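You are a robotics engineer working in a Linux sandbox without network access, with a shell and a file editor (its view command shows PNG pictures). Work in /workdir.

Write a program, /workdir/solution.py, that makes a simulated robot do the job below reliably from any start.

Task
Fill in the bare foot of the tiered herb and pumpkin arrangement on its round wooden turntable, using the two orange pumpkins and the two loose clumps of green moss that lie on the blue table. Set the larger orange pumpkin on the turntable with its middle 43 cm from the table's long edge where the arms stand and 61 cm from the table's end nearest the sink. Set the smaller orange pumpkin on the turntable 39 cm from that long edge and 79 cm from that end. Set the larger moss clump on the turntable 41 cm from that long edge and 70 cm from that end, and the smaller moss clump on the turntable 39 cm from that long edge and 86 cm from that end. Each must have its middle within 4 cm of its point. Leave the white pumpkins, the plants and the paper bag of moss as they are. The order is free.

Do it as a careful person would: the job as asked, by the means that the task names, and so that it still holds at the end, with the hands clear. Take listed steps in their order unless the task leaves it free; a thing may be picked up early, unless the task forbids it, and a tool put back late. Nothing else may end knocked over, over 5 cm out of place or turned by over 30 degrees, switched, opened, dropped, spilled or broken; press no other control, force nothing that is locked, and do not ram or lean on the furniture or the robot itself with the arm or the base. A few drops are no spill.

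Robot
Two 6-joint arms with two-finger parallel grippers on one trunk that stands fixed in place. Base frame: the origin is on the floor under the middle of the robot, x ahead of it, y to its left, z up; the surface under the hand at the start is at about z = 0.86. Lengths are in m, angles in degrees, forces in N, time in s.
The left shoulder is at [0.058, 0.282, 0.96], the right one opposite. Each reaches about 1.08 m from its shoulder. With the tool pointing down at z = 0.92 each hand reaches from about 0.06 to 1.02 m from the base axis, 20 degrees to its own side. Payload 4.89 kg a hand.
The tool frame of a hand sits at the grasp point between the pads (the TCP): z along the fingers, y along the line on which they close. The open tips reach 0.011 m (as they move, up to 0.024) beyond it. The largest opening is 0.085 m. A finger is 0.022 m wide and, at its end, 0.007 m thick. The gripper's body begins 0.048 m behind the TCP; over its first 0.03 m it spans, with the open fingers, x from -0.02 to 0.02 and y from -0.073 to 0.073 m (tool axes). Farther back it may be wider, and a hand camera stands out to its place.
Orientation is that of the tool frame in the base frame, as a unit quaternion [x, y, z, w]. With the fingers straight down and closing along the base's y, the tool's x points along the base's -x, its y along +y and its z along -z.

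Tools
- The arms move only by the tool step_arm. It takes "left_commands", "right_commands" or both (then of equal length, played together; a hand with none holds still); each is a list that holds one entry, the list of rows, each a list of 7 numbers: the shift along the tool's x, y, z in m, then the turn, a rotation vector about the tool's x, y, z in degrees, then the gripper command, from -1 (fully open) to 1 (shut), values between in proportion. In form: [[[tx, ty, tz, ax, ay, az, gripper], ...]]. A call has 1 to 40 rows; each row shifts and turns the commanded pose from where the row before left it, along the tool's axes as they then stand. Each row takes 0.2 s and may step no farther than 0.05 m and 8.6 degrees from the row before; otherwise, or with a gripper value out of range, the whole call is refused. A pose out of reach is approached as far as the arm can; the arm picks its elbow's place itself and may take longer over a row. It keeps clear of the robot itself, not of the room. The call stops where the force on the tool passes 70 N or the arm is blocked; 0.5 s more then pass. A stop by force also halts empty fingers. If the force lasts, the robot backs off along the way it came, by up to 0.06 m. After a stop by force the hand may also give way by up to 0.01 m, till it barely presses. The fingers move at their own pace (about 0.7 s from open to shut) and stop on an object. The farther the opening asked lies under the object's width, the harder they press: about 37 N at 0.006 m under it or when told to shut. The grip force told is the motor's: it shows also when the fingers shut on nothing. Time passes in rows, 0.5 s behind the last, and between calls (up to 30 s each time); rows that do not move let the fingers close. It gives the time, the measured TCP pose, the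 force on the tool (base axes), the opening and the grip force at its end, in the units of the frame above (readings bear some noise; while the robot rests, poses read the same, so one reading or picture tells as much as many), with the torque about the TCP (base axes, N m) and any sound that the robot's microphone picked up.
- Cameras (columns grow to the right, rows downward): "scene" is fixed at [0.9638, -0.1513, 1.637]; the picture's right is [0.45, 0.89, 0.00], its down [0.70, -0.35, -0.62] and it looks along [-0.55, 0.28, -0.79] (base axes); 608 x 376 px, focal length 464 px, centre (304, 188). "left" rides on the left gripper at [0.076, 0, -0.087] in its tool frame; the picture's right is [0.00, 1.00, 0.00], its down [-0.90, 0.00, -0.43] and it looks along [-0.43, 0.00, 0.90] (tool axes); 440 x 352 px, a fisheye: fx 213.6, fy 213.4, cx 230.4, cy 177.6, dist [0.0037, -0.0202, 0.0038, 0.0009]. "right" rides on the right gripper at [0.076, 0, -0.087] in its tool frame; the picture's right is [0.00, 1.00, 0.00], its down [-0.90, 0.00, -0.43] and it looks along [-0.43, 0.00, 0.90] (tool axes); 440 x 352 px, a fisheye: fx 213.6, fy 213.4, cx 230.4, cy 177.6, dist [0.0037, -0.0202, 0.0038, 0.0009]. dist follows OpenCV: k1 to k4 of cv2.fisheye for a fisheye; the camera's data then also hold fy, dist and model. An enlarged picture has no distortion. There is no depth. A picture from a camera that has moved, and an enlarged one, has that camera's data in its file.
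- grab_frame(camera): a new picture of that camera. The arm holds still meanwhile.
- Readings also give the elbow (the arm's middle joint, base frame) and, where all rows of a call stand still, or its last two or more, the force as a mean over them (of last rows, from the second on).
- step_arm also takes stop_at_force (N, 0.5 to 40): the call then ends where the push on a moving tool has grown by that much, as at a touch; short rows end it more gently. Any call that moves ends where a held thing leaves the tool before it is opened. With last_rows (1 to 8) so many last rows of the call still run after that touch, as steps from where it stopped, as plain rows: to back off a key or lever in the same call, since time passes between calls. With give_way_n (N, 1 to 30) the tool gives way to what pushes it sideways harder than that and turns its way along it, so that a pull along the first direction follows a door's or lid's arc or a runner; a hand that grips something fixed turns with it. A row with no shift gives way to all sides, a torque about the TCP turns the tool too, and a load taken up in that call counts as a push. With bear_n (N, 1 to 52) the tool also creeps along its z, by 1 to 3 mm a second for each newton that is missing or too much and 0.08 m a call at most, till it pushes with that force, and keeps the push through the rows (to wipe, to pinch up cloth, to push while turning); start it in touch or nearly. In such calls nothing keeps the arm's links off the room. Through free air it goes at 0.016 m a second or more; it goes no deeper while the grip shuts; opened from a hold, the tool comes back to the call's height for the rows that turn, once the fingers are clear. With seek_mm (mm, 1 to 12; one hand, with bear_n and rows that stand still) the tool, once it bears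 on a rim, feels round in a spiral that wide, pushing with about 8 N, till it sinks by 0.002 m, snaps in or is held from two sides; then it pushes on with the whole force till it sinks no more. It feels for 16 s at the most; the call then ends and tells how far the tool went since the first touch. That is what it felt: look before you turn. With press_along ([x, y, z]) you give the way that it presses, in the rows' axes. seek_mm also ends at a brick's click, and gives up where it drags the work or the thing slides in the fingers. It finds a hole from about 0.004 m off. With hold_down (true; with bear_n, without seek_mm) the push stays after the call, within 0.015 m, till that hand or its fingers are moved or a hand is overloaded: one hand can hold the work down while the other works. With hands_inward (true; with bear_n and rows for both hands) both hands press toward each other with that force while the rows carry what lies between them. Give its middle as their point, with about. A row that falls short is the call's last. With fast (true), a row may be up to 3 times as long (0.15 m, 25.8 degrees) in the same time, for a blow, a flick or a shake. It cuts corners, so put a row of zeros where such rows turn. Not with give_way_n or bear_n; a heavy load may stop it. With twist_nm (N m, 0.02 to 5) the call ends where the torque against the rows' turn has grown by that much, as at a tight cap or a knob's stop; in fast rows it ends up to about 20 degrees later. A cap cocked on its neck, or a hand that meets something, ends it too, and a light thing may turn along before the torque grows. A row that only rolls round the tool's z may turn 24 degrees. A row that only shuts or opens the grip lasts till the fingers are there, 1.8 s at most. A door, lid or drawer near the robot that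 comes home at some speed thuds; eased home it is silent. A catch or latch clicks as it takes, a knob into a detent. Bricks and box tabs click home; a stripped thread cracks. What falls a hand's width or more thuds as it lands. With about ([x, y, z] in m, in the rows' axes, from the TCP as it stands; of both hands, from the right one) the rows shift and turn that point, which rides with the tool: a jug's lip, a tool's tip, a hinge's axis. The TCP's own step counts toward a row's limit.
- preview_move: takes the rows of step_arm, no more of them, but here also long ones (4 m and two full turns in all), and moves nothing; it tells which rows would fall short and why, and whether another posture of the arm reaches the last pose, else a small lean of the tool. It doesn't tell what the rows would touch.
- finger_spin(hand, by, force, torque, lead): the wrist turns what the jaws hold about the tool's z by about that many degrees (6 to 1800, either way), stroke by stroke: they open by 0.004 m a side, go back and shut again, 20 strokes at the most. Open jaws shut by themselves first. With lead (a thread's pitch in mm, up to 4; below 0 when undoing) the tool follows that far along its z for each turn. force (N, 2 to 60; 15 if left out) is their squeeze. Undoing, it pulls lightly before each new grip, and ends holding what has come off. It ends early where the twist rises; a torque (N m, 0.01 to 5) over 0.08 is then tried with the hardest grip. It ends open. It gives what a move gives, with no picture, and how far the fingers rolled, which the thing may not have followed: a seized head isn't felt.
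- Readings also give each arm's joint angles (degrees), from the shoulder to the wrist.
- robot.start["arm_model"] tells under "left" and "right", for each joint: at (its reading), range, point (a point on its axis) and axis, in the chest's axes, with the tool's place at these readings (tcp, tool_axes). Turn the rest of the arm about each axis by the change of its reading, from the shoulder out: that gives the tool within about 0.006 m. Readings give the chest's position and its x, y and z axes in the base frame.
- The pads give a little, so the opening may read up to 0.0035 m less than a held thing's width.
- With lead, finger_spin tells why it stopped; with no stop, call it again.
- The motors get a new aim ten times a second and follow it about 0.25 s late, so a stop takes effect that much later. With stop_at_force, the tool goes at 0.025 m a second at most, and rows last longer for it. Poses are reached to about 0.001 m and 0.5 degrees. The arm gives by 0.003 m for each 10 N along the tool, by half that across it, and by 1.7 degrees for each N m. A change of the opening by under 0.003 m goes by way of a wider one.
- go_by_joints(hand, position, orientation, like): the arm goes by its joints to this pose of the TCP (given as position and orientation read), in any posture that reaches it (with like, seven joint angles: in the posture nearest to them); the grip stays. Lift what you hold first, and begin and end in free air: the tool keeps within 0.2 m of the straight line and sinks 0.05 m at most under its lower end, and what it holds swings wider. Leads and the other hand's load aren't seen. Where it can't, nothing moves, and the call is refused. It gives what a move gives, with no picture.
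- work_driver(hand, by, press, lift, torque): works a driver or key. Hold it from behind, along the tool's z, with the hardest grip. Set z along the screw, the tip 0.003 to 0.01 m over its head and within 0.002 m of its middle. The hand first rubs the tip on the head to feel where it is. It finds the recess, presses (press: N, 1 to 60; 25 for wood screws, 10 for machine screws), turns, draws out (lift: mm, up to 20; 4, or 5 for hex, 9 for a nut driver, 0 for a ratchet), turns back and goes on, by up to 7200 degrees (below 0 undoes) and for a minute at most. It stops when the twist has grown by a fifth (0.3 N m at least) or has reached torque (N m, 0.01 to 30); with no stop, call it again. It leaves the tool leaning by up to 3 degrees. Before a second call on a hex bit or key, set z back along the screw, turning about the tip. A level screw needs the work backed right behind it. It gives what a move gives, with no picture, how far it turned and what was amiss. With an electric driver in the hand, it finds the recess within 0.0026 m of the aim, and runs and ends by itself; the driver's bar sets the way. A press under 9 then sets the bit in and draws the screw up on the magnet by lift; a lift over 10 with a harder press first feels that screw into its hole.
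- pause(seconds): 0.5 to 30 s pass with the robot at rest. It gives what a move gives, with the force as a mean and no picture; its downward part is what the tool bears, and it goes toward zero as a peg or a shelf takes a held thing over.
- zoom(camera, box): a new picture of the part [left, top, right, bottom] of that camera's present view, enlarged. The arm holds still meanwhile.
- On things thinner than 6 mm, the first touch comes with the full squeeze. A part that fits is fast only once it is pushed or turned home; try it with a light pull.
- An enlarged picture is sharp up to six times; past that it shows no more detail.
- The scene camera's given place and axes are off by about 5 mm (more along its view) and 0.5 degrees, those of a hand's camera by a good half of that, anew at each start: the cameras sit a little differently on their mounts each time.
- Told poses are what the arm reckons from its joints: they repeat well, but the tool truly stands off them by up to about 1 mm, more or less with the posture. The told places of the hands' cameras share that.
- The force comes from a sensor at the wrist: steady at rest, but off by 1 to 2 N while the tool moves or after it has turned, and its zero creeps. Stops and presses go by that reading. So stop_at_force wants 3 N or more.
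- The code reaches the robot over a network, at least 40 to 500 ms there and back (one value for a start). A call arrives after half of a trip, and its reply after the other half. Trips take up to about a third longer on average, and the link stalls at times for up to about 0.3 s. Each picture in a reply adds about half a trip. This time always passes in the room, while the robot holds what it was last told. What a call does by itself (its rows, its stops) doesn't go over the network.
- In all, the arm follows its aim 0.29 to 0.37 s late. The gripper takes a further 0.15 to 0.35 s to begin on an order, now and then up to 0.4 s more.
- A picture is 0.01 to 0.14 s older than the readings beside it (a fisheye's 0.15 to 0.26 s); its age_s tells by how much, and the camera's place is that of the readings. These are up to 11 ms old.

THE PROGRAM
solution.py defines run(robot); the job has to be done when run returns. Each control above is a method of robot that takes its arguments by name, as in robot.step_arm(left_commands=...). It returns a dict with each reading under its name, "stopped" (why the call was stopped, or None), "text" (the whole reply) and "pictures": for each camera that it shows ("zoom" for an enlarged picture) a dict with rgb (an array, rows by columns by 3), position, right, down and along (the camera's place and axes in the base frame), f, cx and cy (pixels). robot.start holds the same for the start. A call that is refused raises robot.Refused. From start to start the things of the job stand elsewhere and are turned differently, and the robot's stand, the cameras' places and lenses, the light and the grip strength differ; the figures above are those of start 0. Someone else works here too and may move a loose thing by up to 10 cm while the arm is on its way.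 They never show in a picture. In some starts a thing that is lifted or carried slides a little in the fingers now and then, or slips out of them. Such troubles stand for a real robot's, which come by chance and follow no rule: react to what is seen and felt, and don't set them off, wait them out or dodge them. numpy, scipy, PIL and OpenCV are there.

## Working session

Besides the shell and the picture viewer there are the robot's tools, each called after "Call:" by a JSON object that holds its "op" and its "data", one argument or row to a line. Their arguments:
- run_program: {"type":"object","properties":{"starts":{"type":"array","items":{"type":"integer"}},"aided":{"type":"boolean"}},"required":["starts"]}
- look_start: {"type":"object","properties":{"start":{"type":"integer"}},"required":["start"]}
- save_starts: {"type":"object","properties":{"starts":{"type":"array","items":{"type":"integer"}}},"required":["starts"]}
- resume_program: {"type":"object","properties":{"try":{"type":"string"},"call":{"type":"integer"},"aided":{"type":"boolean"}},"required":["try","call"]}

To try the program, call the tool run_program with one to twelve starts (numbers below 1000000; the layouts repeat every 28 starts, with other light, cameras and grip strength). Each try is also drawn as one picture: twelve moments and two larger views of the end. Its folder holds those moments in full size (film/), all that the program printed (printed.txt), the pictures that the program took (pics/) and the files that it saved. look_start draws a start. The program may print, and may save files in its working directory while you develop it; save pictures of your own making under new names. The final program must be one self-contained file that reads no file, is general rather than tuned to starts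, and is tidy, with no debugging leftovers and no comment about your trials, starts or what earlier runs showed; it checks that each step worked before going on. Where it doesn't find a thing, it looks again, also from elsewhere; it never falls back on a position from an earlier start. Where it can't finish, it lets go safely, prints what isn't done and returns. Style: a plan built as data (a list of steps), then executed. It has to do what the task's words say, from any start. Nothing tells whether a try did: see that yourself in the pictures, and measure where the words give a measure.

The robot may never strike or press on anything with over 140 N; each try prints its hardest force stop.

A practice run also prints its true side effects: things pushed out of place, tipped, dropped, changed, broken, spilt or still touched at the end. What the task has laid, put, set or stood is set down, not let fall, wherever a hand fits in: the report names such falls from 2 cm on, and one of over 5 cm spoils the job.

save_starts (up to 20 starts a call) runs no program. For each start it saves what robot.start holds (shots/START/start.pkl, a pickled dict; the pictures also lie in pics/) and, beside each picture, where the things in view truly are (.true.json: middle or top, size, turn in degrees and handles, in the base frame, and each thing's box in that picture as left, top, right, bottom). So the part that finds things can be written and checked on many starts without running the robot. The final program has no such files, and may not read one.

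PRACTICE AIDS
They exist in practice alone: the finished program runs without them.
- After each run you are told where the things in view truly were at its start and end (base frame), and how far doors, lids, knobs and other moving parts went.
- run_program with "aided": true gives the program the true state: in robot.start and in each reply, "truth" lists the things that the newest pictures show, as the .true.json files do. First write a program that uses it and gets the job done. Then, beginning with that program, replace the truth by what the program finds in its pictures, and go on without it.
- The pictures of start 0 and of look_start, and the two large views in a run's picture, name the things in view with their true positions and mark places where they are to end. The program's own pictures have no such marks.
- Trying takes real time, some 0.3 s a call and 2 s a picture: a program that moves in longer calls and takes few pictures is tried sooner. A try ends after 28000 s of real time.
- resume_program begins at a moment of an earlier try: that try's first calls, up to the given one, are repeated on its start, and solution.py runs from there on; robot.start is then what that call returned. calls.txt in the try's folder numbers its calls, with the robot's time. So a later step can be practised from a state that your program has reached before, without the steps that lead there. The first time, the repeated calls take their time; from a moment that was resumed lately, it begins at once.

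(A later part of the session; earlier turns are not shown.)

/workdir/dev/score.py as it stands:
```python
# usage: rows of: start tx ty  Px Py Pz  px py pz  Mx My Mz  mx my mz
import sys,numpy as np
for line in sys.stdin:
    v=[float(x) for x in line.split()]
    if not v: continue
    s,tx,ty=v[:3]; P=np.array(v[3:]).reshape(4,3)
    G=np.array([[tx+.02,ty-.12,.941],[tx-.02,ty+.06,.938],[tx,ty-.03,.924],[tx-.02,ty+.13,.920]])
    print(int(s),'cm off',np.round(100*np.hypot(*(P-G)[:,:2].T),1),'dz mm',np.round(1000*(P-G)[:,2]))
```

Call:
{"op": "run_program", "data": {
  "starts": [300,301,302,303,304,305,306,307,308,309]
}}

```text
start 300: the program ran to its end; ended at 178 s after 112 calls; force stops 0; side effects: none; picture: runs/031_start300/film.png
truly, at the start (base frame, m): mini pumpkin middle [0.489, -0.123, 0.891], turned -177.0 degrees; turntable front top [0.675, 0.17, 0.91], turned -90.0 degrees; mini pumpkin middle [0.379, 0.251, 0.888], turned 12.0 degrees; moss clump middle [0.569, -0.16, 0.874]; moss clump middle [0.479, 0.45, 0.87]; sage sprig middle [0.836, 0.364, 1.16], turned to -0.1 degrees (shut 0.0, open 80.0); wire vine sprig middle [0.813, 0.311, 1.029], turned to 0.0 degrees (shut 0.0, open 80.0); oregano sprig middle [0.86, 0.407, 1.052], turned to 0.0 degrees (shut 0.0, open 80.0); oregano sprig middle [0.859, 0.421, 1.036], turned to 0.0 degrees (shut 0.0, open 80.0); wire vine sprig middle [0.822, 0.314, 1.032], turned to 0.0 degrees (shut 0.0, open 80.0); oregano sprig middle [0.855, 0.436, 1.022], turned to -0.0 degrees (shut 0.0, open 80.0); wire vine sprig middle [0.825, 0.341, 0.995], turned to 0.0 degrees (shut 0.0, open 80.0); wire vine sprig middle [0.824, 0.322, 1.01], turned to 0.0 degrees (shut 0.0,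 open 80.0); wire vine sprig middle [0.827, 0.309, 1.028], turned to -0.0 degrees (shut 0.0, open 80.0); oregano sprig middle [0.879, 0.425, 1.093], turned to -0.1 degrees (shut 0.0, open 80.0); oregano sprig middle [0.87, 0.428, 1.04], turned to 0.0 degrees (shut 0.0, open 80.0)
truly, at the end (base frame, m): mini pumpkin middle [0.697, 0.045, 0.941], turned -178.0 degrees; turntable front top [0.675, 0.17, 0.91], turned -90.0 degrees; mini pumpkin middle [0.658, 0.226, 0.938], turned 12.0 degrees; moss clump middle [0.677, 0.134, 0.924]; moss clump middle [0.659, 0.295, 0.92]; ball of twine middle [0.63, 0.72, 0.895], turned -90.0 degrees; mini pumpkin middle [0.611, -0.46, 0.893], turned -166.0 degrees
truly, parts that move: sage sprig turns from 0 (shut) to 80 (open) degrees: -0.1 at the start, -0.1 to -0.1 on the way, -0.1 at the end; wire vine sprig turns from 0 (shut) to 80 (open) degrees: 0 at the start, 0 to 0 on the way, 0 at the end; oregano sprig turns from 0 (shut) to 80 (open) degrees: 0 at the start, -0.1 to 0 on the way, 0 at the end; oregano sprig turns from 0 (shut) to 80 (open) degrees: 0 at the start, 0 to 0 on the way, 0 at the end; wire vine sprig turns from 0 (shut) to 80 (open) degrees: 0 at the start, 0 to 0 on the way, 0 at the end; oregano sprig turns from 0 (shut) to 80 (open) degrees: -0 at the start, -0 to -0 on the way, 0 at the end; wire vine sprig turns from 0 (shut) to 80 (open) degrees: 0 at the start, 0 to 0 on the way, 0 at the end; wire vine sprig turns from 0 (shut) to 80 (open) degrees: -0 at the start, -0 to -0 on the way, 0 at the end
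Done: the larger moss clump is 0.2 cm from its point.
Done: the smaller moss clump is 0.1 cm from its point.
Done: the larger orange pumpkin is 0.3 cm from its point.
Done: the smaller orange pumpkin is 0.1 cm from its point.

start 301: the program ran to its end; ended at 161 s after 113 calls; force stops 0; side effects: none; picture: runs/031_start301/film.png
truly, at the start (base frame, m): mini pumpkin middle [0.472, -0.034, 0.891], turned -3.0 degrees; turntable front top [0.675, 0.17, 0.91], turned -90.0 degrees; mini pumpkin middle [0.322, 0.253, 0.888], turned -135.0 degrees; moss clump middle [0.569, -0.16, 0.874]; moss clump middle [0.479, 0.45, 0.87]; sage sprig middle [0.836, 0.364, 1.16], turned to -0.1 degrees (shut 0.0, open 80.0); mini pumpkin middle [0.66, -0.29, 0.893], turned -27.0 degrees; sage sprig middle [0.85, 0.351, 1.212], turned to -0.1 degrees (shut 0.0, open 80.0); wire vine sprig middle [0.813, 0.311, 1.029], turned to 0.0 degrees (shut 0.0, open 80.0); wire vine sprig middle [0.776, 0.297, 0.962], turned to 0.0 degrees (shut 0.0, open 80.0); wire vine sprig middle [0.822, 0.314, 1.032], turned to 0.0 degrees (shut 0.0, open 80.0); marjoram sprig middle [0.859, 0.34, 1.174], turned to -0.0 degrees (shut 0.0, open 80.0); wire vine sprig middle [0.849, 0.296, 1.124], turned to 0.0 degrees (shut 0.0, open 80.0); wire vine sprig middle [0.85, 0.337, 1.086], turned to 0.0 degrees (shut 0.0, open 80.0); wire vine sprig middle [0.827, 0.309, 1.028], turned to -0.0 degrees (shut 0.0, open 80.0); wire vine sprig middle [0.824, 0.322, 1.01], turned to 0.0 degrees (shut 0.0, open 80.0)
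truly, at the end (base frame, m): mini pumpkin middle [0.695, 0.049, 0.941], turned -3.0 degrees; turntable front top [0.675, 0.17, 0.91], turned -90.0 degrees; mini pumpkin middle [0.666, 0.231, 0.938], turned -135.0 degrees; moss clump middle [0.675, 0.138, 0.924]; moss clump middle [0.664, 0.298, 0.92]; ball of twine middle [0.63, 0.72, 0.895], turned -90.0 degrees; mini pumpkin middle [0.611, -0.46, 0.893], turned -166.0 degrees
truly, parts that move: sage sprig turns from 0 (shut) to 80 (open) degrees: -0.1 at the start, -0.1 to -0.1 on the way, -0.1 at the end; sage sprig turns from 0 (shut) to 80 (open) degrees: -0.1 at the start, -0.1 to -0.1 on the way, -0.1 at the end; wire vine sprig turns from 0 (shut) to 80 (open) degrees: 0 at the start, 0 to 0 on the way, 0 at the end; wire vine sprig turns from 0 (shut) to 80 (open) degrees: 0 at the start, 0 to 0 on the way, 0 at the end; wire vine sprig turns from 0 (shut) to 80 (open) degrees: 0 at the start, 0 to 0 on the way, 0 at the end; marjoram sprig turns from 0 (shut) to 80 (open) degrees: -0 at the start, -0 to -0 on the way, -0 at the end; wire vine sprig turns from 0 (shut) to 80 (open) degrees: 0 at the start, 0 to 0 on the way, 0 at the end; wire vine sprig turns from 0 (shut) to 80 (open) degrees: 0 at the start, 0 to 0 on the way, 0 at the end
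Done: the larger moss clump is 0.7 cm from its point.
Done: the smaller moss clump is 0.4 cm from its point.
Done: the larger orange pumpkin is 0.6 cm from its point.
Done: the smaller orange pumpkin is 0.4 cm from its point.

start 302: the program ran to its end; ended at 165 s after 118 calls; force stops 0; side effects: none; picture: runs/031_start302/film.png
truly, at the start (base frame, m): mini pumpkin middle [0.484, -0.087, 0.891], turned -86.0 degrees; turntable front top [0.675, 0.22, 0.91], turned -90.0 degrees; mini pumpkin middle [0.389, 0.331, 0.888], turned -85.0 degrees; moss clump middle [0.569, -0.11, 0.874]; moss clump middle [0.479, 0.5, 0.87]; sage sprig middle [0.836, 0.414, 1.16], turned to -0.1 degrees (shut 0.0, open 80.0); wire vine sprig middle [0.813, 0.361, 1.029], turned to 0.0 degrees (shut 0.0, open 80.0); mini pumpkin middle [0.66, -0.24, 0.893], turned -27.0 degrees; wire vine sprig middle [0.822, 0.364, 1.032], turned to 0.0 degrees (shut 0.0, open 80.0); wire vine sprig middle [0.776, 0.347, 0.962], turned to 0.0 degrees (shut 0.0, open 80.0); wire vine sprig middle [0.85, 0.387, 1.086], turned to 0.0 degrees (shut 0.0, open 80.0); wire vine sprig middle [0.827, 0.359, 1.028], turned to -0.0 degrees (shut 0.0, open 80.0); sage sprig middle [0.85, 0.401, 1.212], turned to -0.1 degrees (shut 0.0, open 80.0); wire vine sprig middle [0.824, 0.372, 1.01], turned to 0.0 degrees (shut 0.0, open 80.0); wire vine sprig middle [0.849, 0.346, 1.124], turned to 0.0 degrees (shut 0.0, open 80.0); marjoram sprig middle [0.859, 0.39, 1.174], turned to -0.0 degrees (shut 0.0, open 80.0)
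truly, at the end (base frame, m): mini pumpkin middle [0.698, 0.096, 0.941], turned -87.0 degrees; turntable front top [0.675, 0.22, 0.91], turned -90.0 degrees; mini pumpkin middle [0.657, 0.278, 0.938], turned -83.0 degrees; moss clump middle [0.679, 0.185, 0.924]; moss clump middle [0.656, 0.346, 0.92]; ball of twine middle [0.63, 0.77, 0.895], turned -90.0 degrees; mini pumpkin middle [0.611, -0.41, 0.893], turned -166.0 degrees
truly, parts that move: sage sprig turns from 0 (shut) to 80 (open) degrees: -0.1 at the start, -0.1 to -0.1 on the way, -0.1 at the end; wire vine sprig turns from 0 (shut) to 80 (open) degrees: 0 at the start, 0 to 0 on the way, 0 at the end; wire vine sprig turns from 0 (shut) to 80 (open) degrees: 0 at the start, 0 to 0 on the way, 0 at the end; wire vine sprig turns from 0 (shut) to 80 (open) degrees: 0 at the start, 0 to 0 on the way, 0 at the end; wire vine sprig turns from 0 (shut) to 80 (open) degrees: 0 at the start, 0 to 0 on the way, 0 at the end; wire vine sprig turns from 0 (shut) to 80 (open) degrees: -0 at the start, -0 to -0 on the way, 0 at the end; sage sprig turns from 0 (shut) to 80 (open) degrees: -0.1 at the start, -0.1 to -0.1 on the way, -0.1 at the end; wire vine sprig turns from 0 (shut) to 80 (open) degrees: 0 at the start, 0 to 0 on the way, 0 at the end
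The smaller orange pumpkin: it has moved.
Done: the larger moss clump is 0.5 cm from its point.
Done: the smaller moss clump is 0.1 cm from its point.
Done: the larger orange pumpkin is 0.7 cm from its point.
Done: the smaller orange pumpkin is 0.1 cm from its point.

start 303: the program ran to its end; ended at 194 s after 109 calls; force stops 0; side effects: none; picture: runs/031_start303/film.png
truly, at the start (base frame, m): mini pumpkin middle [0.406, 0.086, 0.891], turned -89.0 degrees; turntable front top [0.725, 0.22, 0.91], turned -90.0 degrees; mini pumpkin middle [0.384, 0.311, 0.888], turned -22.0 degrees; moss clump middle [0.619, -0.11, 0.874]; moss clump middle [0.529, 0.5, 0.87]; nursery pot middle [0.783, 0.567, 0.906], turned -178.0 degrees; wire vine sprig middle [0.826, 0.347, 0.962], turned to 0.0 degrees (shut 0.0, open 80.0); sage sprig middle [0.886, 0.414, 1.16], turned to -0.1 degrees (shut 0.0, open 80.0); wire vine sprig middle [0.863, 0.361, 1.029], turned to 0.0 degrees (shut 0.0, open 80.0); wire vine sprig middle [0.875, 0.391, 0.995], turned to 0.0 degrees (shut 0.0, open 80.0); sage sprig middle [0.9, 0.401, 1.212], turned to -0.1 degrees (shut 0.0, open 80.0); mini pumpkin middle [0.71, -0.24, 0.893], turned -27.0 degrees; wire vine sprig middle [0.841, 0.263, 1.017], turned to 0.0 degrees (shut 0.0, open 80.0); ball of twine middle [0.68, 0.77, 0.895], turned -90.0 degrees; wire vine sprig middle [0.899, 0.346, 1.124], turned to 0.0 degrees (shut 0.0, open 80.0); marjoram sprig middle [0.909, 0.389, 1.174], turned to -0.0 degrees (shut 0.0, open 80.0)
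truly, at the end (base frame, m): mini pumpkin middle [0.748, 0.092, 0.941], turned -89.0 degrees; turntable front top [0.725, 0.219, 0.91], turned -90.0 degrees; mini pumpkin middle [0.71, 0.273, 0.938], turned -22.0 degrees; moss clump middle [0.728, 0.18, 0.924]; moss clump middle [0.709, 0.342, 0.92]
truly, parts that move: wire vine sprig turns from 0 (shut) to 80 (open) degrees: 0 at the start, 0 to 0 on the way, 0 at the end; sage sprig turns from 0 (shut) to 80 (open) degrees: -0.1 at the start, -0.1 to -0.1 on the way, -0.1 at the end; wire vine sprig turns from 0 (shut) to 80 (open) degrees: 0 at the start, 0 to 0 on the way, 0 at the end; wire vine sprig turns from 0 (shut) to 80 (open) degrees: 0 at the start, 0 to 0 on the way, 0 at the end; sage sprig turns from 0 (shut) to 80 (open) degrees: -0.1 at the start, -0.1 to -0.1 on the way, -0.1 at the end; wire vine sprig turns from 0 (shut) to 80 (open) degrees: 0 at the start, 0 to 0 on the way, 0 at the end; wire vine sprig turns from 0 (shut) to 80 (open) degrees: 0 at the start, 0 to 0 on the way, 0 at the end; marjoram sprig turns from 0 (shut) to 80 (open) degrees: -0 at the start, -0 to -0 on the way, 0 at the end
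Done: the larger moss clump is 0.4 cm from its point.
Done: the smaller moss clump is 0.3 cm from its point.
Done: the larger orange pumpkin is 0.4 cm from its point.
Done: the smaller orange pumpkin is 0.3 cm from its point.

start 304: the program ran to its end; ended at 167 s after 112 calls; force stops 0; side effects: none; picture: runs/031_start304/film.png
truly, at the start (base frame, m): mini pumpkin middle [0.503, -0.148, 0.891], turned 0.0 degrees; turntable front top [0.675, 0.12, 0.91], turned -90.0 degrees; mini pumpkin middle [0.457, 0.209, 0.888], turned 54.0 degrees; moss clump middle [0.569, -0.21, 0.874]; moss clump middle [0.479, 0.4, 0.87]; wire vine sprig middle [0.776, 0.247, 0.962], turned to 0.0 degrees (shut 0.0, open 80.0); wire vine sprig middle [0.813, 0.261, 1.029], turned to 0.0 degrees (shut 0.0, open 80.0); nursery pot middle [0.733, 0.467, 0.906], turned -178.0 degrees; wire vine sprig middle [0.822, 0.264, 1.032], turned to 0.0 degrees (shut 0.0, open 80.0); wire vine sprig middle [0.824, 0.272, 1.01], turned to 0.0 degrees (shut 0.0, open 80.0); wire vine sprig middle [0.827, 0.259, 1.028], turned to -0.0 degrees (shut 0.0, open 80.0); wire vine sprig middle [0.825, 0.291, 0.995], turned to 0.0 degrees (shut 0.0, open 80.0); wire vine sprig middle [0.822, 0.25, 0.998], turned to 0.0 degrees (shut 0.0, open 80.0); sage sprig middle [0.85, 0.301, 1.212], turned to -0.1 degrees (shut 0.0, open 80.0); wire vine sprig middle [0.849, 0.246, 1.124], turned to 0.0 degrees (shut 0.0, open 80.0); wire vine sprig middle [0.791, 0.163, 1.017], turned to 0.0 degrees (shut 0.0, open 80.0)
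truly, at the end (base frame, m): mini pumpkin middle [0.695, 0.003, 0.941], turned -1.0 degrees; turntable front top [0.675, 0.12, 0.91], turned -90.0 degrees; mini pumpkin middle [0.672, 0.183, 0.938], turned 52.0 degrees; moss clump middle [0.675, 0.094, 0.924]; moss clump middle [0.662, 0.254, 0.92]; mini pumpkin middle [0.611, -0.51, 0.893], turned -166.0 degrees; ball of twine middle [0.63, 0.67, 0.895], turned -90.0 degrees
truly, parts that move: wire vine sprig turns from 0 (shut) to 80 (open) degrees: 0 at the start, 0 to 0 on the way, 0 at the end; wire vine sprig turns from 0 (shut) to 80 (open) degrees: 0 at the start, 0 to 0 on the way, 0 at the end; wire vine sprig turns from 0 (shut) to 80 (open) degrees: 0 at the start, 0 to 0 on the way, 0 at the end; wire vine sprig turns from 0 (shut) to 80 (open) degrees: 0 at the start, 0 to 0 on the way, 0 at the end; wire vine sprig turns from 0 (shut) to 80 (open) degrees: -0 at the start, -0 to -0 on the way, 0 at the end; wire vine sprig turns from 0 (shut) to 80 (open) degrees: 0 at the start, 0 to 0 on the way, 0 at the end; sage sprig turns from 0 (shut) to 80 (open) degrees: -0.1 at the start, -0.1 to 0 on the way, 0 at the end; wire vine sprig turns from 0 (shut) to 80 (open) degrees: 0 at the start, 0 to 0 on the way, 0 at the end
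Done: the larger moss clump is 0.6 cm from its point.
Done: the smaller moss clump is 0.1 cm from its point.
Done: the larger orange pumpkin is 0.8 cm from its point.
Done: the smaller orange pumpkin is 1.0 cm from its point.

start 305: the program ran to its end; ended at 155 s after 108 calls; force stops 0; side effects: none; picture: runs/031_start305/film.png
truly, at the start (base frame, m): mini pumpkin middle [0.528, 0.051, 0.891], turned -90.0 degrees; turntable front top [0.625, 0.22, 0.91], turned -90.0 degrees; mini pumpkin middle [0.347, 0.291, 0.888], turned 78.0 degrees; moss clump middle [0.519, -0.11, 0.874]; moss clump middle [0.429, 0.5, 0.87]; nursery pot middle [0.683, 0.567, 0.906], turned -178.0 degrees; sage sprig middle [0.786, 0.414, 1.16], turned to -0.1 degrees (shut 0.0, open 80.0); wire vine sprig middle [0.763, 0.361, 1.029], turned to 0.0 degrees (shut 0.0, open 80.0); oregano sprig middle [0.805, 0.486, 1.022], turned to -0.0 degrees (shut 0.0, open 80.0); oregano sprig middle [0.808, 0.472, 1.036], turned to 0.0 degrees (shut 0.0, open 80.0); wire vine sprig middle [0.726, 0.347, 0.962], turned to 0.0 degrees (shut 0.0, open 80.0); oregano sprig middle [0.799, 0.509, 0.992], turned to -0.1 degrees (shut 0.0, open 80.0); oregano sprig middle [0.81, 0.458, 1.052], turned to 0.0 degrees (shut 0.0, open 80.0); wire vine sprig middle [0.772, 0.364, 1.032], turned to 0.0 degrees (shut 0.0, open 80.0); wire vine sprig middle [0.775, 0.391, 0.995], turned to 0.0 degrees (shut 0.0, open 80.0); wire vine sprig middle [0.774, 0.372, 1.01], turned to 0.0 degrees (shut 0.0, open 80.0)
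truly, at the end (base frame, m): mini pumpkin middle [0.651, 0.096, 0.941], turned -92.0 degrees; turntable front top [0.625, 0.22, 0.91], turned -90.0 degrees; mini pumpkin middle [0.613, 0.276, 0.938], turned 79.0 degrees; moss clump middle [0.63, 0.186, 0.924]; moss clump middle [0.613, 0.345, 0.92]; ball of twine middle [0.58, 0.77, 0.895], turned -90.0 degrees; mini pumpkin middle [0.561, -0.41, 0.893], turned -166.0 degrees; nursery pot middle [0.683, 0.567, 0.906], turned -178.0 degrees
truly, parts that move: sage sprig turns from 0 (shut) to 80 (open) degrees: -0.1 at the start, -0.1 to 0 on the way, -0.1 at the end; wire vine sprig turns from 0 (shut) to 80 (open) degrees: 0 at the start, 0 to 0 on the way, 0 at the end; oregano sprig turns from 0 (shut) to 80 (open) degrees: -0 at the start, -0 to -0 on the way, -0 at the end; oregano sprig turns from 0 (shut) to 80 (open) degrees: 0 at the start, 0 to 0 on the way, 0 at the end; wire vine sprig turns from 0 (shut) to 80 (open) degrees: 0 at the start, 0 to 0 on the way, 0 at the end; oregano sprig turns from 0 (shut) to 80 (open) degrees: -0.1 at the start, -0.1 to -0 on the way, -0 at the end; oregano sprig turns from 0 (shut) to 80 (open) degrees: 0 at the start, 0 to 0 on the way, 0 at the end; wire vine sprig turns from 0 (shut) to 80 (open) degrees: 0 at the start, 0 to 0 on the way, 0 at the end
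Done: the larger moss clump is 0.4 cm from its point.
Done: the smaller moss clump is 0.8 cm from its point.
Done: the larger orange pumpkin is 0.5 cm from its point.
Done: the smaller orange pumpkin is 0.5 cm from its point.

start 306: the program ran to its end; ended at 176 s after 111 calls; force stops 0; side effects: none; picture: runs/031_start306/film.png
truly, at the start (base frame, m): mini pumpkin middle [0.481, -0.019, 0.891], turned -90.0 degrees; turntable front top [0.675, 0.12, 0.91], turned -90.0 degrees; mini pumpkin middle [0.306, 0.17, 0.888], turned -50.0 degrees; moss clump middle [0.569, -0.21, 0.874]; moss clump middle [0.479, 0.4, 0.87]; sage sprig middle [0.836, 0.314, 1.16], turned to -0.1 degrees (shut 0.0, open 80.0); wire vine sprig middle [0.813, 0.261, 1.029], turned to 0.0 degrees (shut 0.0, open 80.0); sage sprig middle [0.85, 0.301, 1.212], turned to -0.1 degrees (shut 0.0, open 80.0); wire vine sprig middle [0.822, 0.264, 1.032], turned to 0.0 degrees (shut 0.0, open 80.0); marjoram sprig middle [0.859, 0.29, 1.174], turned to -0.0 degrees (shut 0.0, open 80.0); wire vine sprig middle [0.85, 0.287, 1.086], turned to 0.0 degrees (shut 0.0, open 80.0); wire vine sprig middle [0.849, 0.246, 1.124], turned to 0.0 degrees (shut 0.0, open 80.0); wire vine sprig middle [0.776, 0.247, 0.962], turned to 0.0 degrees (shut 0.0, open 80.0); wire vine sprig middle [0.827, 0.259, 1.028], turned to -0.0 degrees (shut 0.0, open 80.0); wire vine sprig middle [0.824, 0.272, 1.01], turned to 0.0 degrees (shut 0.0, open 80.0); wire vine sprig middle [0.825, 0.291, 0.995], turned to 0.0 degrees (shut 0.0, open 80.0)
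truly, at the end (base frame, m): mini pumpkin middle [0.701, 0.001, 0.941], turned -92.0 degrees; turntable front top [0.675, 0.12, 0.91], turned -90.0 degrees; mini pumpkin middle [0.661, 0.183, 0.938], turned -49.0 degrees; moss clump middle [0.681, 0.09, 0.924]; moss clump middle [0.662, 0.25, 0.92]; mini pumpkin middle [0.611, -0.51, 0.893], turned -166.0 degrees; ball of twine middle [0.63, 0.67, 0.895], turned -90.0 degrees
truly, parts that move: sage sprig turns from 0 (shut) to 80 (open) degrees: -0.1 at the start, -0.1 to -0.1 on the way, -0.1 at the end; wire vine sprig turns from 0 (shut) to 80 (open) degrees: 0 at the start, 0 to 0 on the way, 0 at the end; sage sprig turns from 0 (shut) to 80 (open) degrees: -0.1 at the start, -0.1 to -0.1 on the way, -0.1 at the end; wire vine sprig turns from 0 (shut) to 80 (open) degrees: 0 at the start, 0 to 0 on the way, 0 at the end; marjoram sprig turns from 0 (shut) to 80 (open) degrees: -0 at the start, -0 to -0 on the way, 0 at the end; wire vine sprig turns from 0 (shut) to 80 (open) degrees: 0 at the start, 0 to 0 on the way, 0 at the end; wire vine sprig turns from 0 (shut) to 80 (open) degrees: 0 at the start, 0 to 0 on the way, 0 at the end; wire vine sprig turns from 0 (shut) to 80 (open) degrees: 0 at the start, 0 to 0 on the way, 0 at the end
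Done: the larger moss clump is 0.3 cm from its point.
Done: the smaller moss clump is 0.4 cm from its point.
Done: the larger orange pumpkin is 0.2 cm from its point.
Done: the smaller orange pumpkin is 0.1 cm from its point.

start 307: the program ran to its end; ended at 133 s after 106 calls; force stops 0; side effects: none; picture: runs/031_start307/film.png
truly, at the start (base frame, m): mini pumpkin middle [0.369, 0.119, 0.891], turned 1.0 degrees; turntable front top [0.625, 0.22, 0.91], turned -90.0 degrees; mini pumpkin middle [0.315, 0.319, 0.888], turned -42.0 degrees; moss clump middle [0.519, -0.11, 0.874]; moss clump middle [0.429, 0.5, 0.87]; mini pumpkin middle [0.61, -0.24, 0.893], turned -27.0 degrees; sage sprig middle [0.786, 0.414, 1.16], turned to -0.1 degrees (shut 0.0, open 80.0); wire vine sprig middle [0.763, 0.361, 1.029], turned to 0.0 degrees (shut 0.0, open 80.0); wire vine sprig middle [0.726, 0.347, 0.962], turned to 0.0 degrees (shut 0.0, open 80.0); nursery pot middle [0.683, 0.567, 0.906], turned -178.0 degrees; wire vine sprig middle [0.772, 0.364, 1.032], turned to 0.0 degrees (shut 0.0, open 80.0); sage sprig middle [0.8, 0.401, 1.212], turned to -0.1 degrees (shut 0.0, open 80.0); wire vine sprig middle [0.8, 0.386, 1.086], turned to 0.0 degrees (shut 0.0, open 80.0); wire vine sprig middle [0.777, 0.359, 1.028], turned to -0.0 degrees (shut 0.0, open 80.0); wire vine sprig middle [0.774, 0.372, 1.01], turned to 0.0 degrees (shut 0.0, open 80.0); wire vine sprig middle [0.775, 0.391, 0.995], turned to 0.0 degrees (shut 0.0, open 80.0)
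truly, at the end (base frame, m): mini pumpkin middle [0.65, 0.097, 0.941], turned 1.0 degrees; turntable front top [0.625, 0.219, 0.91], turned -90.0 degrees; mini pumpkin middle [0.613, 0.278, 0.938], turned -43.0 degrees; moss clump middle [0.63, 0.185, 0.924]; moss clump middle [0.612, 0.346, 0.92]; ball of twine middle [0.58, 0.77, 0.895], turned -90.0 degrees; mini pumpkin middle [0.561, -0.41, 0.893], turned -166.0 degrees; nursery pot middle [0.683, 0.567, 0.906], turned -178.0 degrees
truly, parts that move: sage sprig turns from 0 (shut) to 80 (open) degrees: -0.1 at the start, -0.1 to -0.1 on the way, -0.1 at the end; wire vine sprig turns from 0 (shut) to 80 (open) degrees: 0 at the start, 0 to 0 on the way, 0 at the end; wire vine sprig turns from 0 (shut) to 80 (open) degrees: 0 at the start, 0 to 0 on the way, 0 at the end; wire vine sprig turns from 0 (shut) to 80 (open) degrees: 0 at the start, 0 to 0 on the way, 0 at the end; sage sprig turns from 0 (shut) to 80 (open) degrees: -0.1 at the start, -0.1 to -0.1 on the way, -0.1 at the end; wire vine sprig turns from 0 (shut) to 80 (open) degrees: 0 at the start, 0 to 0 on the way, 0 at the end; wire vine sprig turns from 0 (shut) to 80 (open) degrees: -0 at the start, -0 to -0 on the way, 0 at the end; wire vine sprig turns from 0 (shut) to 80 (open) degrees: 0 at the start, 0 to 0 on the way, 0 at the end
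Done: the larger moss clump is 0.2 cm from its point.
Done: the smaller moss clump is 0.6 cm from its point.
Done: the larger orange pumpkin is 0.0 cm from its point.
Done: the smaller orange pumpkin is 0.3 cm from its point.

start 308: the program ran to its end; ended at 212 s after 128 calls; force stops 0; side effects: none; picture: runs/031_start308/film.png
truly, at the start (base frame, m): mini pumpkin middle [0.454, -0.044, 0.891], turned 176.0 degrees; turntable front top [0.675, 0.12, 0.91], turned -90.0 degrees; mini pumpkin middle [0.403, 0.204, 0.888], turned -115.0 degrees; moss clump middle [0.569, -0.21, 0.874]; moss clump middle [0.479, 0.4, 0.87]; nursery pot middle [0.733, 0.467, 0.906], turned -178.0 degrees; oregano sprig middle [0.893, 0.452, 1.067], turned to -0.1 degrees (shut 0.0, open 80.0); oregano sprig middle [0.884, 0.422, 1.057], turned to -0.1 degrees (shut 0.0, open 80.0); oregano sprig middle [0.855, 0.386, 1.022], turned to -0.0 degrees (shut 0.0, open 80.0); oregano sprig middle [0.849, 0.409, 0.992], turned to -0.1 degrees (shut 0.0, open 80.0); sage sprig middle [0.836, 0.314, 1.16], turned to -0.1 degrees (shut 0.0, open 80.0); oregano sprig middle [0.858, 0.372, 1.036], turned to 0.0 degrees (shut 0.0, open 80.0); oregano sprig middle [0.879, 0.376, 1.093], turned to -0.1 degrees (shut 0.0, open 80.0); ball of twine middle [0.63, 0.67, 0.895], turned -90.0 degrees; oregano sprig middle [0.881, 0.393, 1.058], turned to -0.0 degrees (shut 0.0, open 80.0); oregano sprig middle [0.86, 0.358, 1.052], turned to 0.0 degrees (shut 0.0, open 80.0)
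truly, at the end (base frame, m): mini pumpkin middle [0.699, -0.003, 0.941], turned -179.0 degrees; turntable front top [0.675, 0.12, 0.91], turned -90.0 degrees; mini pumpkin middle [0.66, 0.179, 0.938], turned -116.0 degrees; moss clump middle [0.677, 0.087, 0.924]; moss clump middle [0.659, 0.247, 0.92]; mini pumpkin middle [0.611, -0.51, 0.893], turned -166.0 degrees; ball of twine middle [0.63, 0.67, 0.895], turned -90.0 degrees
truly, parts that move: oregano sprig turns from 0 (shut) to 80 (open) degrees: -0.1 at the start, -0.1 to -0.1 on the way, -0.1 at the end; oregano sprig turns from 0 (shut) to 80 (open) degrees: -0.1 at the start, -0.1 to -0.1 on the way, -0.1 at the end; oregano sprig turns from 0 (shut) to 80 (open) degrees: -0 at the start, -0 to -0 on the way, 0 at the end; oregano sprig turns from 0 (shut) to 80 (open) degrees: -0.1 at the start, -0.1 to -0 on the way, -0 at the end; sage sprig turns from 0 (shut) to 80 (open) degrees: -0.1 at the start, -0.1 to 0 on the way, 0 at the end; oregano sprig turns from 0 (shut) to 80 (open) degrees: 0 at the start, 0 to 0 on the way, 0 at the end; oregano sprig turns from 0 (shut) to 80 (open) degrees: -0.1 at the start, -0.1 to 0 on the way, 0 at the end; oregano sprig turns from 0 (shut) to 80 (open) degrees: -0 at the start, -0 to -0 on the way, -0 at the end
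The larger orange pumpkin: it is no longer under the hand.
Done: the larger moss clump is 0.4 cm from its point.
Done: the smaller moss clump is 0.4 cm from its point.
Done: the larger orange pumpkin is 0.4 cm from its point.
Done: the smaller orange pumpkin is 0.3 cm from its point.

start 309: the program ran to its end; ended at 176 s after 113 calls; force stops 0; side effects: none; picture: runs/031_start309/film.png
truly, at the start (base frame, m): mini pumpkin middle [0.385, -0.197, 0.891], turned 85.0 degrees; turntable front top [0.675, 0.12, 0.91], turned -90.0 degrees; mini pumpkin middle [0.301, 0.229, 0.888], turned -7.0 degrees; moss clump middle [0.569, -0.21, 0.874]; moss clump middle [0.479, 0.4, 0.87]; sage sprig middle [0.836, 0.314, 1.16], turned to -0.1 degrees (shut 0.0, open 80.0); wire vine sprig middle [0.791, 0.163, 1.017], turned to 0.0 degrees (shut 0.0, open 80.0); sage sprig middle [0.85, 0.301, 1.212], turned to -0.1 degrees (shut 0.0, open 80.0); wire vine sprig middle [0.813, 0.261, 1.029], turned to 0.0 degrees (shut 0.0, open 80.0); wire vine sprig middle [0.849, 0.246, 1.124], turned to 0.0 degrees (shut 0.0, open 80.0); wire vine sprig middle [0.823, 0.169, 1.062], turned to 0.0 degrees (shut 0.0, open 80.0); wire vine sprig middle [0.776, 0.247, 0.962], turned to 0.0 degrees (shut 0.0, open 80.0); wire vine sprig middle [0.822, 0.264, 1.032], turned to 0.0 degrees (shut 0.0, open 80.0); marjoram sprig middle [0.859, 0.289, 1.174], turned to -0.0 degrees (shut 0.0, open 80.0); wire vine sprig middle [0.855, 0.235, 1.13], turned to -0.0 degrees (shut 0.0, open 80.0); wire vine sprig middle [0.855, 0.239, 1.107], turned to -0.0 degrees (shut 0.0, open 80.0)
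truly, at the end (base frame, m): mini pumpkin middle [0.702, 0.0, 0.941], turned 86.0 degrees; turntable front top [0.675, 0.12, 0.91], turned -90.0 degrees; mini pumpkin middle [0.663, 0.182, 0.938], turned -8.0 degrees; moss clump middle [0.685, 0.089, 0.924]; moss clump middle [0.663, 0.251, 0.92]; mini pumpkin middle [0.611, -0.51, 0.893], turned -166.0 degrees; ball of twine middle [0.63, 0.67, 0.895], turned -90.0 degrees; oregano cutting middle [0.621, 0.819, 0.868], turned -90.0 degrees
truly, parts that move: sage sprig turns from 0 (shut) to 80 (open) degrees: -0.1 at the start, -0.1 to -0.1 on the way, -0.1 at the end; wire vine sprig turns from 0 (shut) to 80 (open) degrees: 0 at the start, 0 to 0 on the way, 0 at the end; sage sprig turns from 0 (shut) to 80 (open) degrees: -0.1 at the start, -0.1 to -0.1 on the way, -0.1 at the end; wire vine sprig turns from 0 (shut) to 80 (open) degrees: 0 at the start, 0 to 0 on the way, 0 at the end; wire vine sprig turns from 0 (shut) to 80 (open) degrees: 0 at the start, 0 to 0 on the way, 0 at the end; wire vine sprig turns from 0 (shut) to 80 (open) degrees: 0 at the start, 0 to 0 on the way, 0 at the end; wire vine sprig turns from 0 (shut) to 80 (open) degrees: 0 at the start, 0 to 0 on the way, 0 at the end; wire vine sprig turns from 0 (shut) to 80 (open) degrees: 0 at the start, 0 to 0 on the way, 0 at the end
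Done: the larger moss clump is 0.7 cm from its point.
Done: the smaller moss clump is 0.6 cm from its point.
Done: the larger orange pumpkin is 0.4 cm from its point.
Done: the smaller orange pumpkin is 0.4 cm from its point.
```

```bash
cd /workdir; python3 dev/score.py <<'EOF'
300 .675 .17 .697 .045 .941 .658 .226 .938 .677 .134 .924 .659 .295 .92
301 .675 .17 .695 .049 .941 .666 .231 .938 .675 .138 .924 .664 .298 .92
302 .675 .22 .698 .096 .941 .657 .278 .938 .679 .185 .924 .656 .346 .92
303 .725 .22 .748 .092 .941 .71 .273 .938 .728 .18 .924 .709 .342 .92
304 .675 .12 .695 .003 .941 .672 .183 .938 .675 .094 .924 .662 .254 .92
305 .625 .22 .651 .096 .941 .613 .276 .938 .63 .186 .924 .613 .345 .92
306 .675 .12 .701 .001 .941 .661 .183 .938 .681 .09 .924 .662 .25 .92
307 .625 .22 .65 .097 .941 .613 .278 .938 .63 .185 .924 .612 .346 .92
308 .675 .12 .699 -.003 .941 .66 .179 .938 .677 .087 .924 .659 .247 .92
309 .675 .12 .702 .0 .941 .663 .182 .938 .685 .089 .924 .663 .251 .92
EOF
```

```text
300 cm off [0.5 0.5 0.6 0.6] dz mm [0. 0. 0. 0.]
301 cm off [0.1 1.1 0.2 0.9] dz mm [0. 0. 0. 0.]
302 cm off [0.5 0.3 0.6 0.4] dz mm [0. 0. 0. 0.]
303 cm off [0.9 0.9 1.  0.9] dz mm [0. 0. 0. 0.]
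304 cm off [0.3 1.7 0.4 0.8] dz mm [0. 0. 0. 0.]
305 cm off [0.7 0.9 0.6 0.9] dz mm [0. 0. 0. 0.]
306 cm off [0.6 0.7 0.6 0.7] dz mm [0. 0. 0. 0.]
307 cm off [0.6 0.8 0.7 0.8] dz mm [0. 0. 0. 0.]
308 cm off [0.5 0.5 0.4 0.5] dz mm [0. 0. 0. 0.]
309 cm off [0.7 0.8 1.  0.8] dz mm [0. 0. 0. 0.]
```

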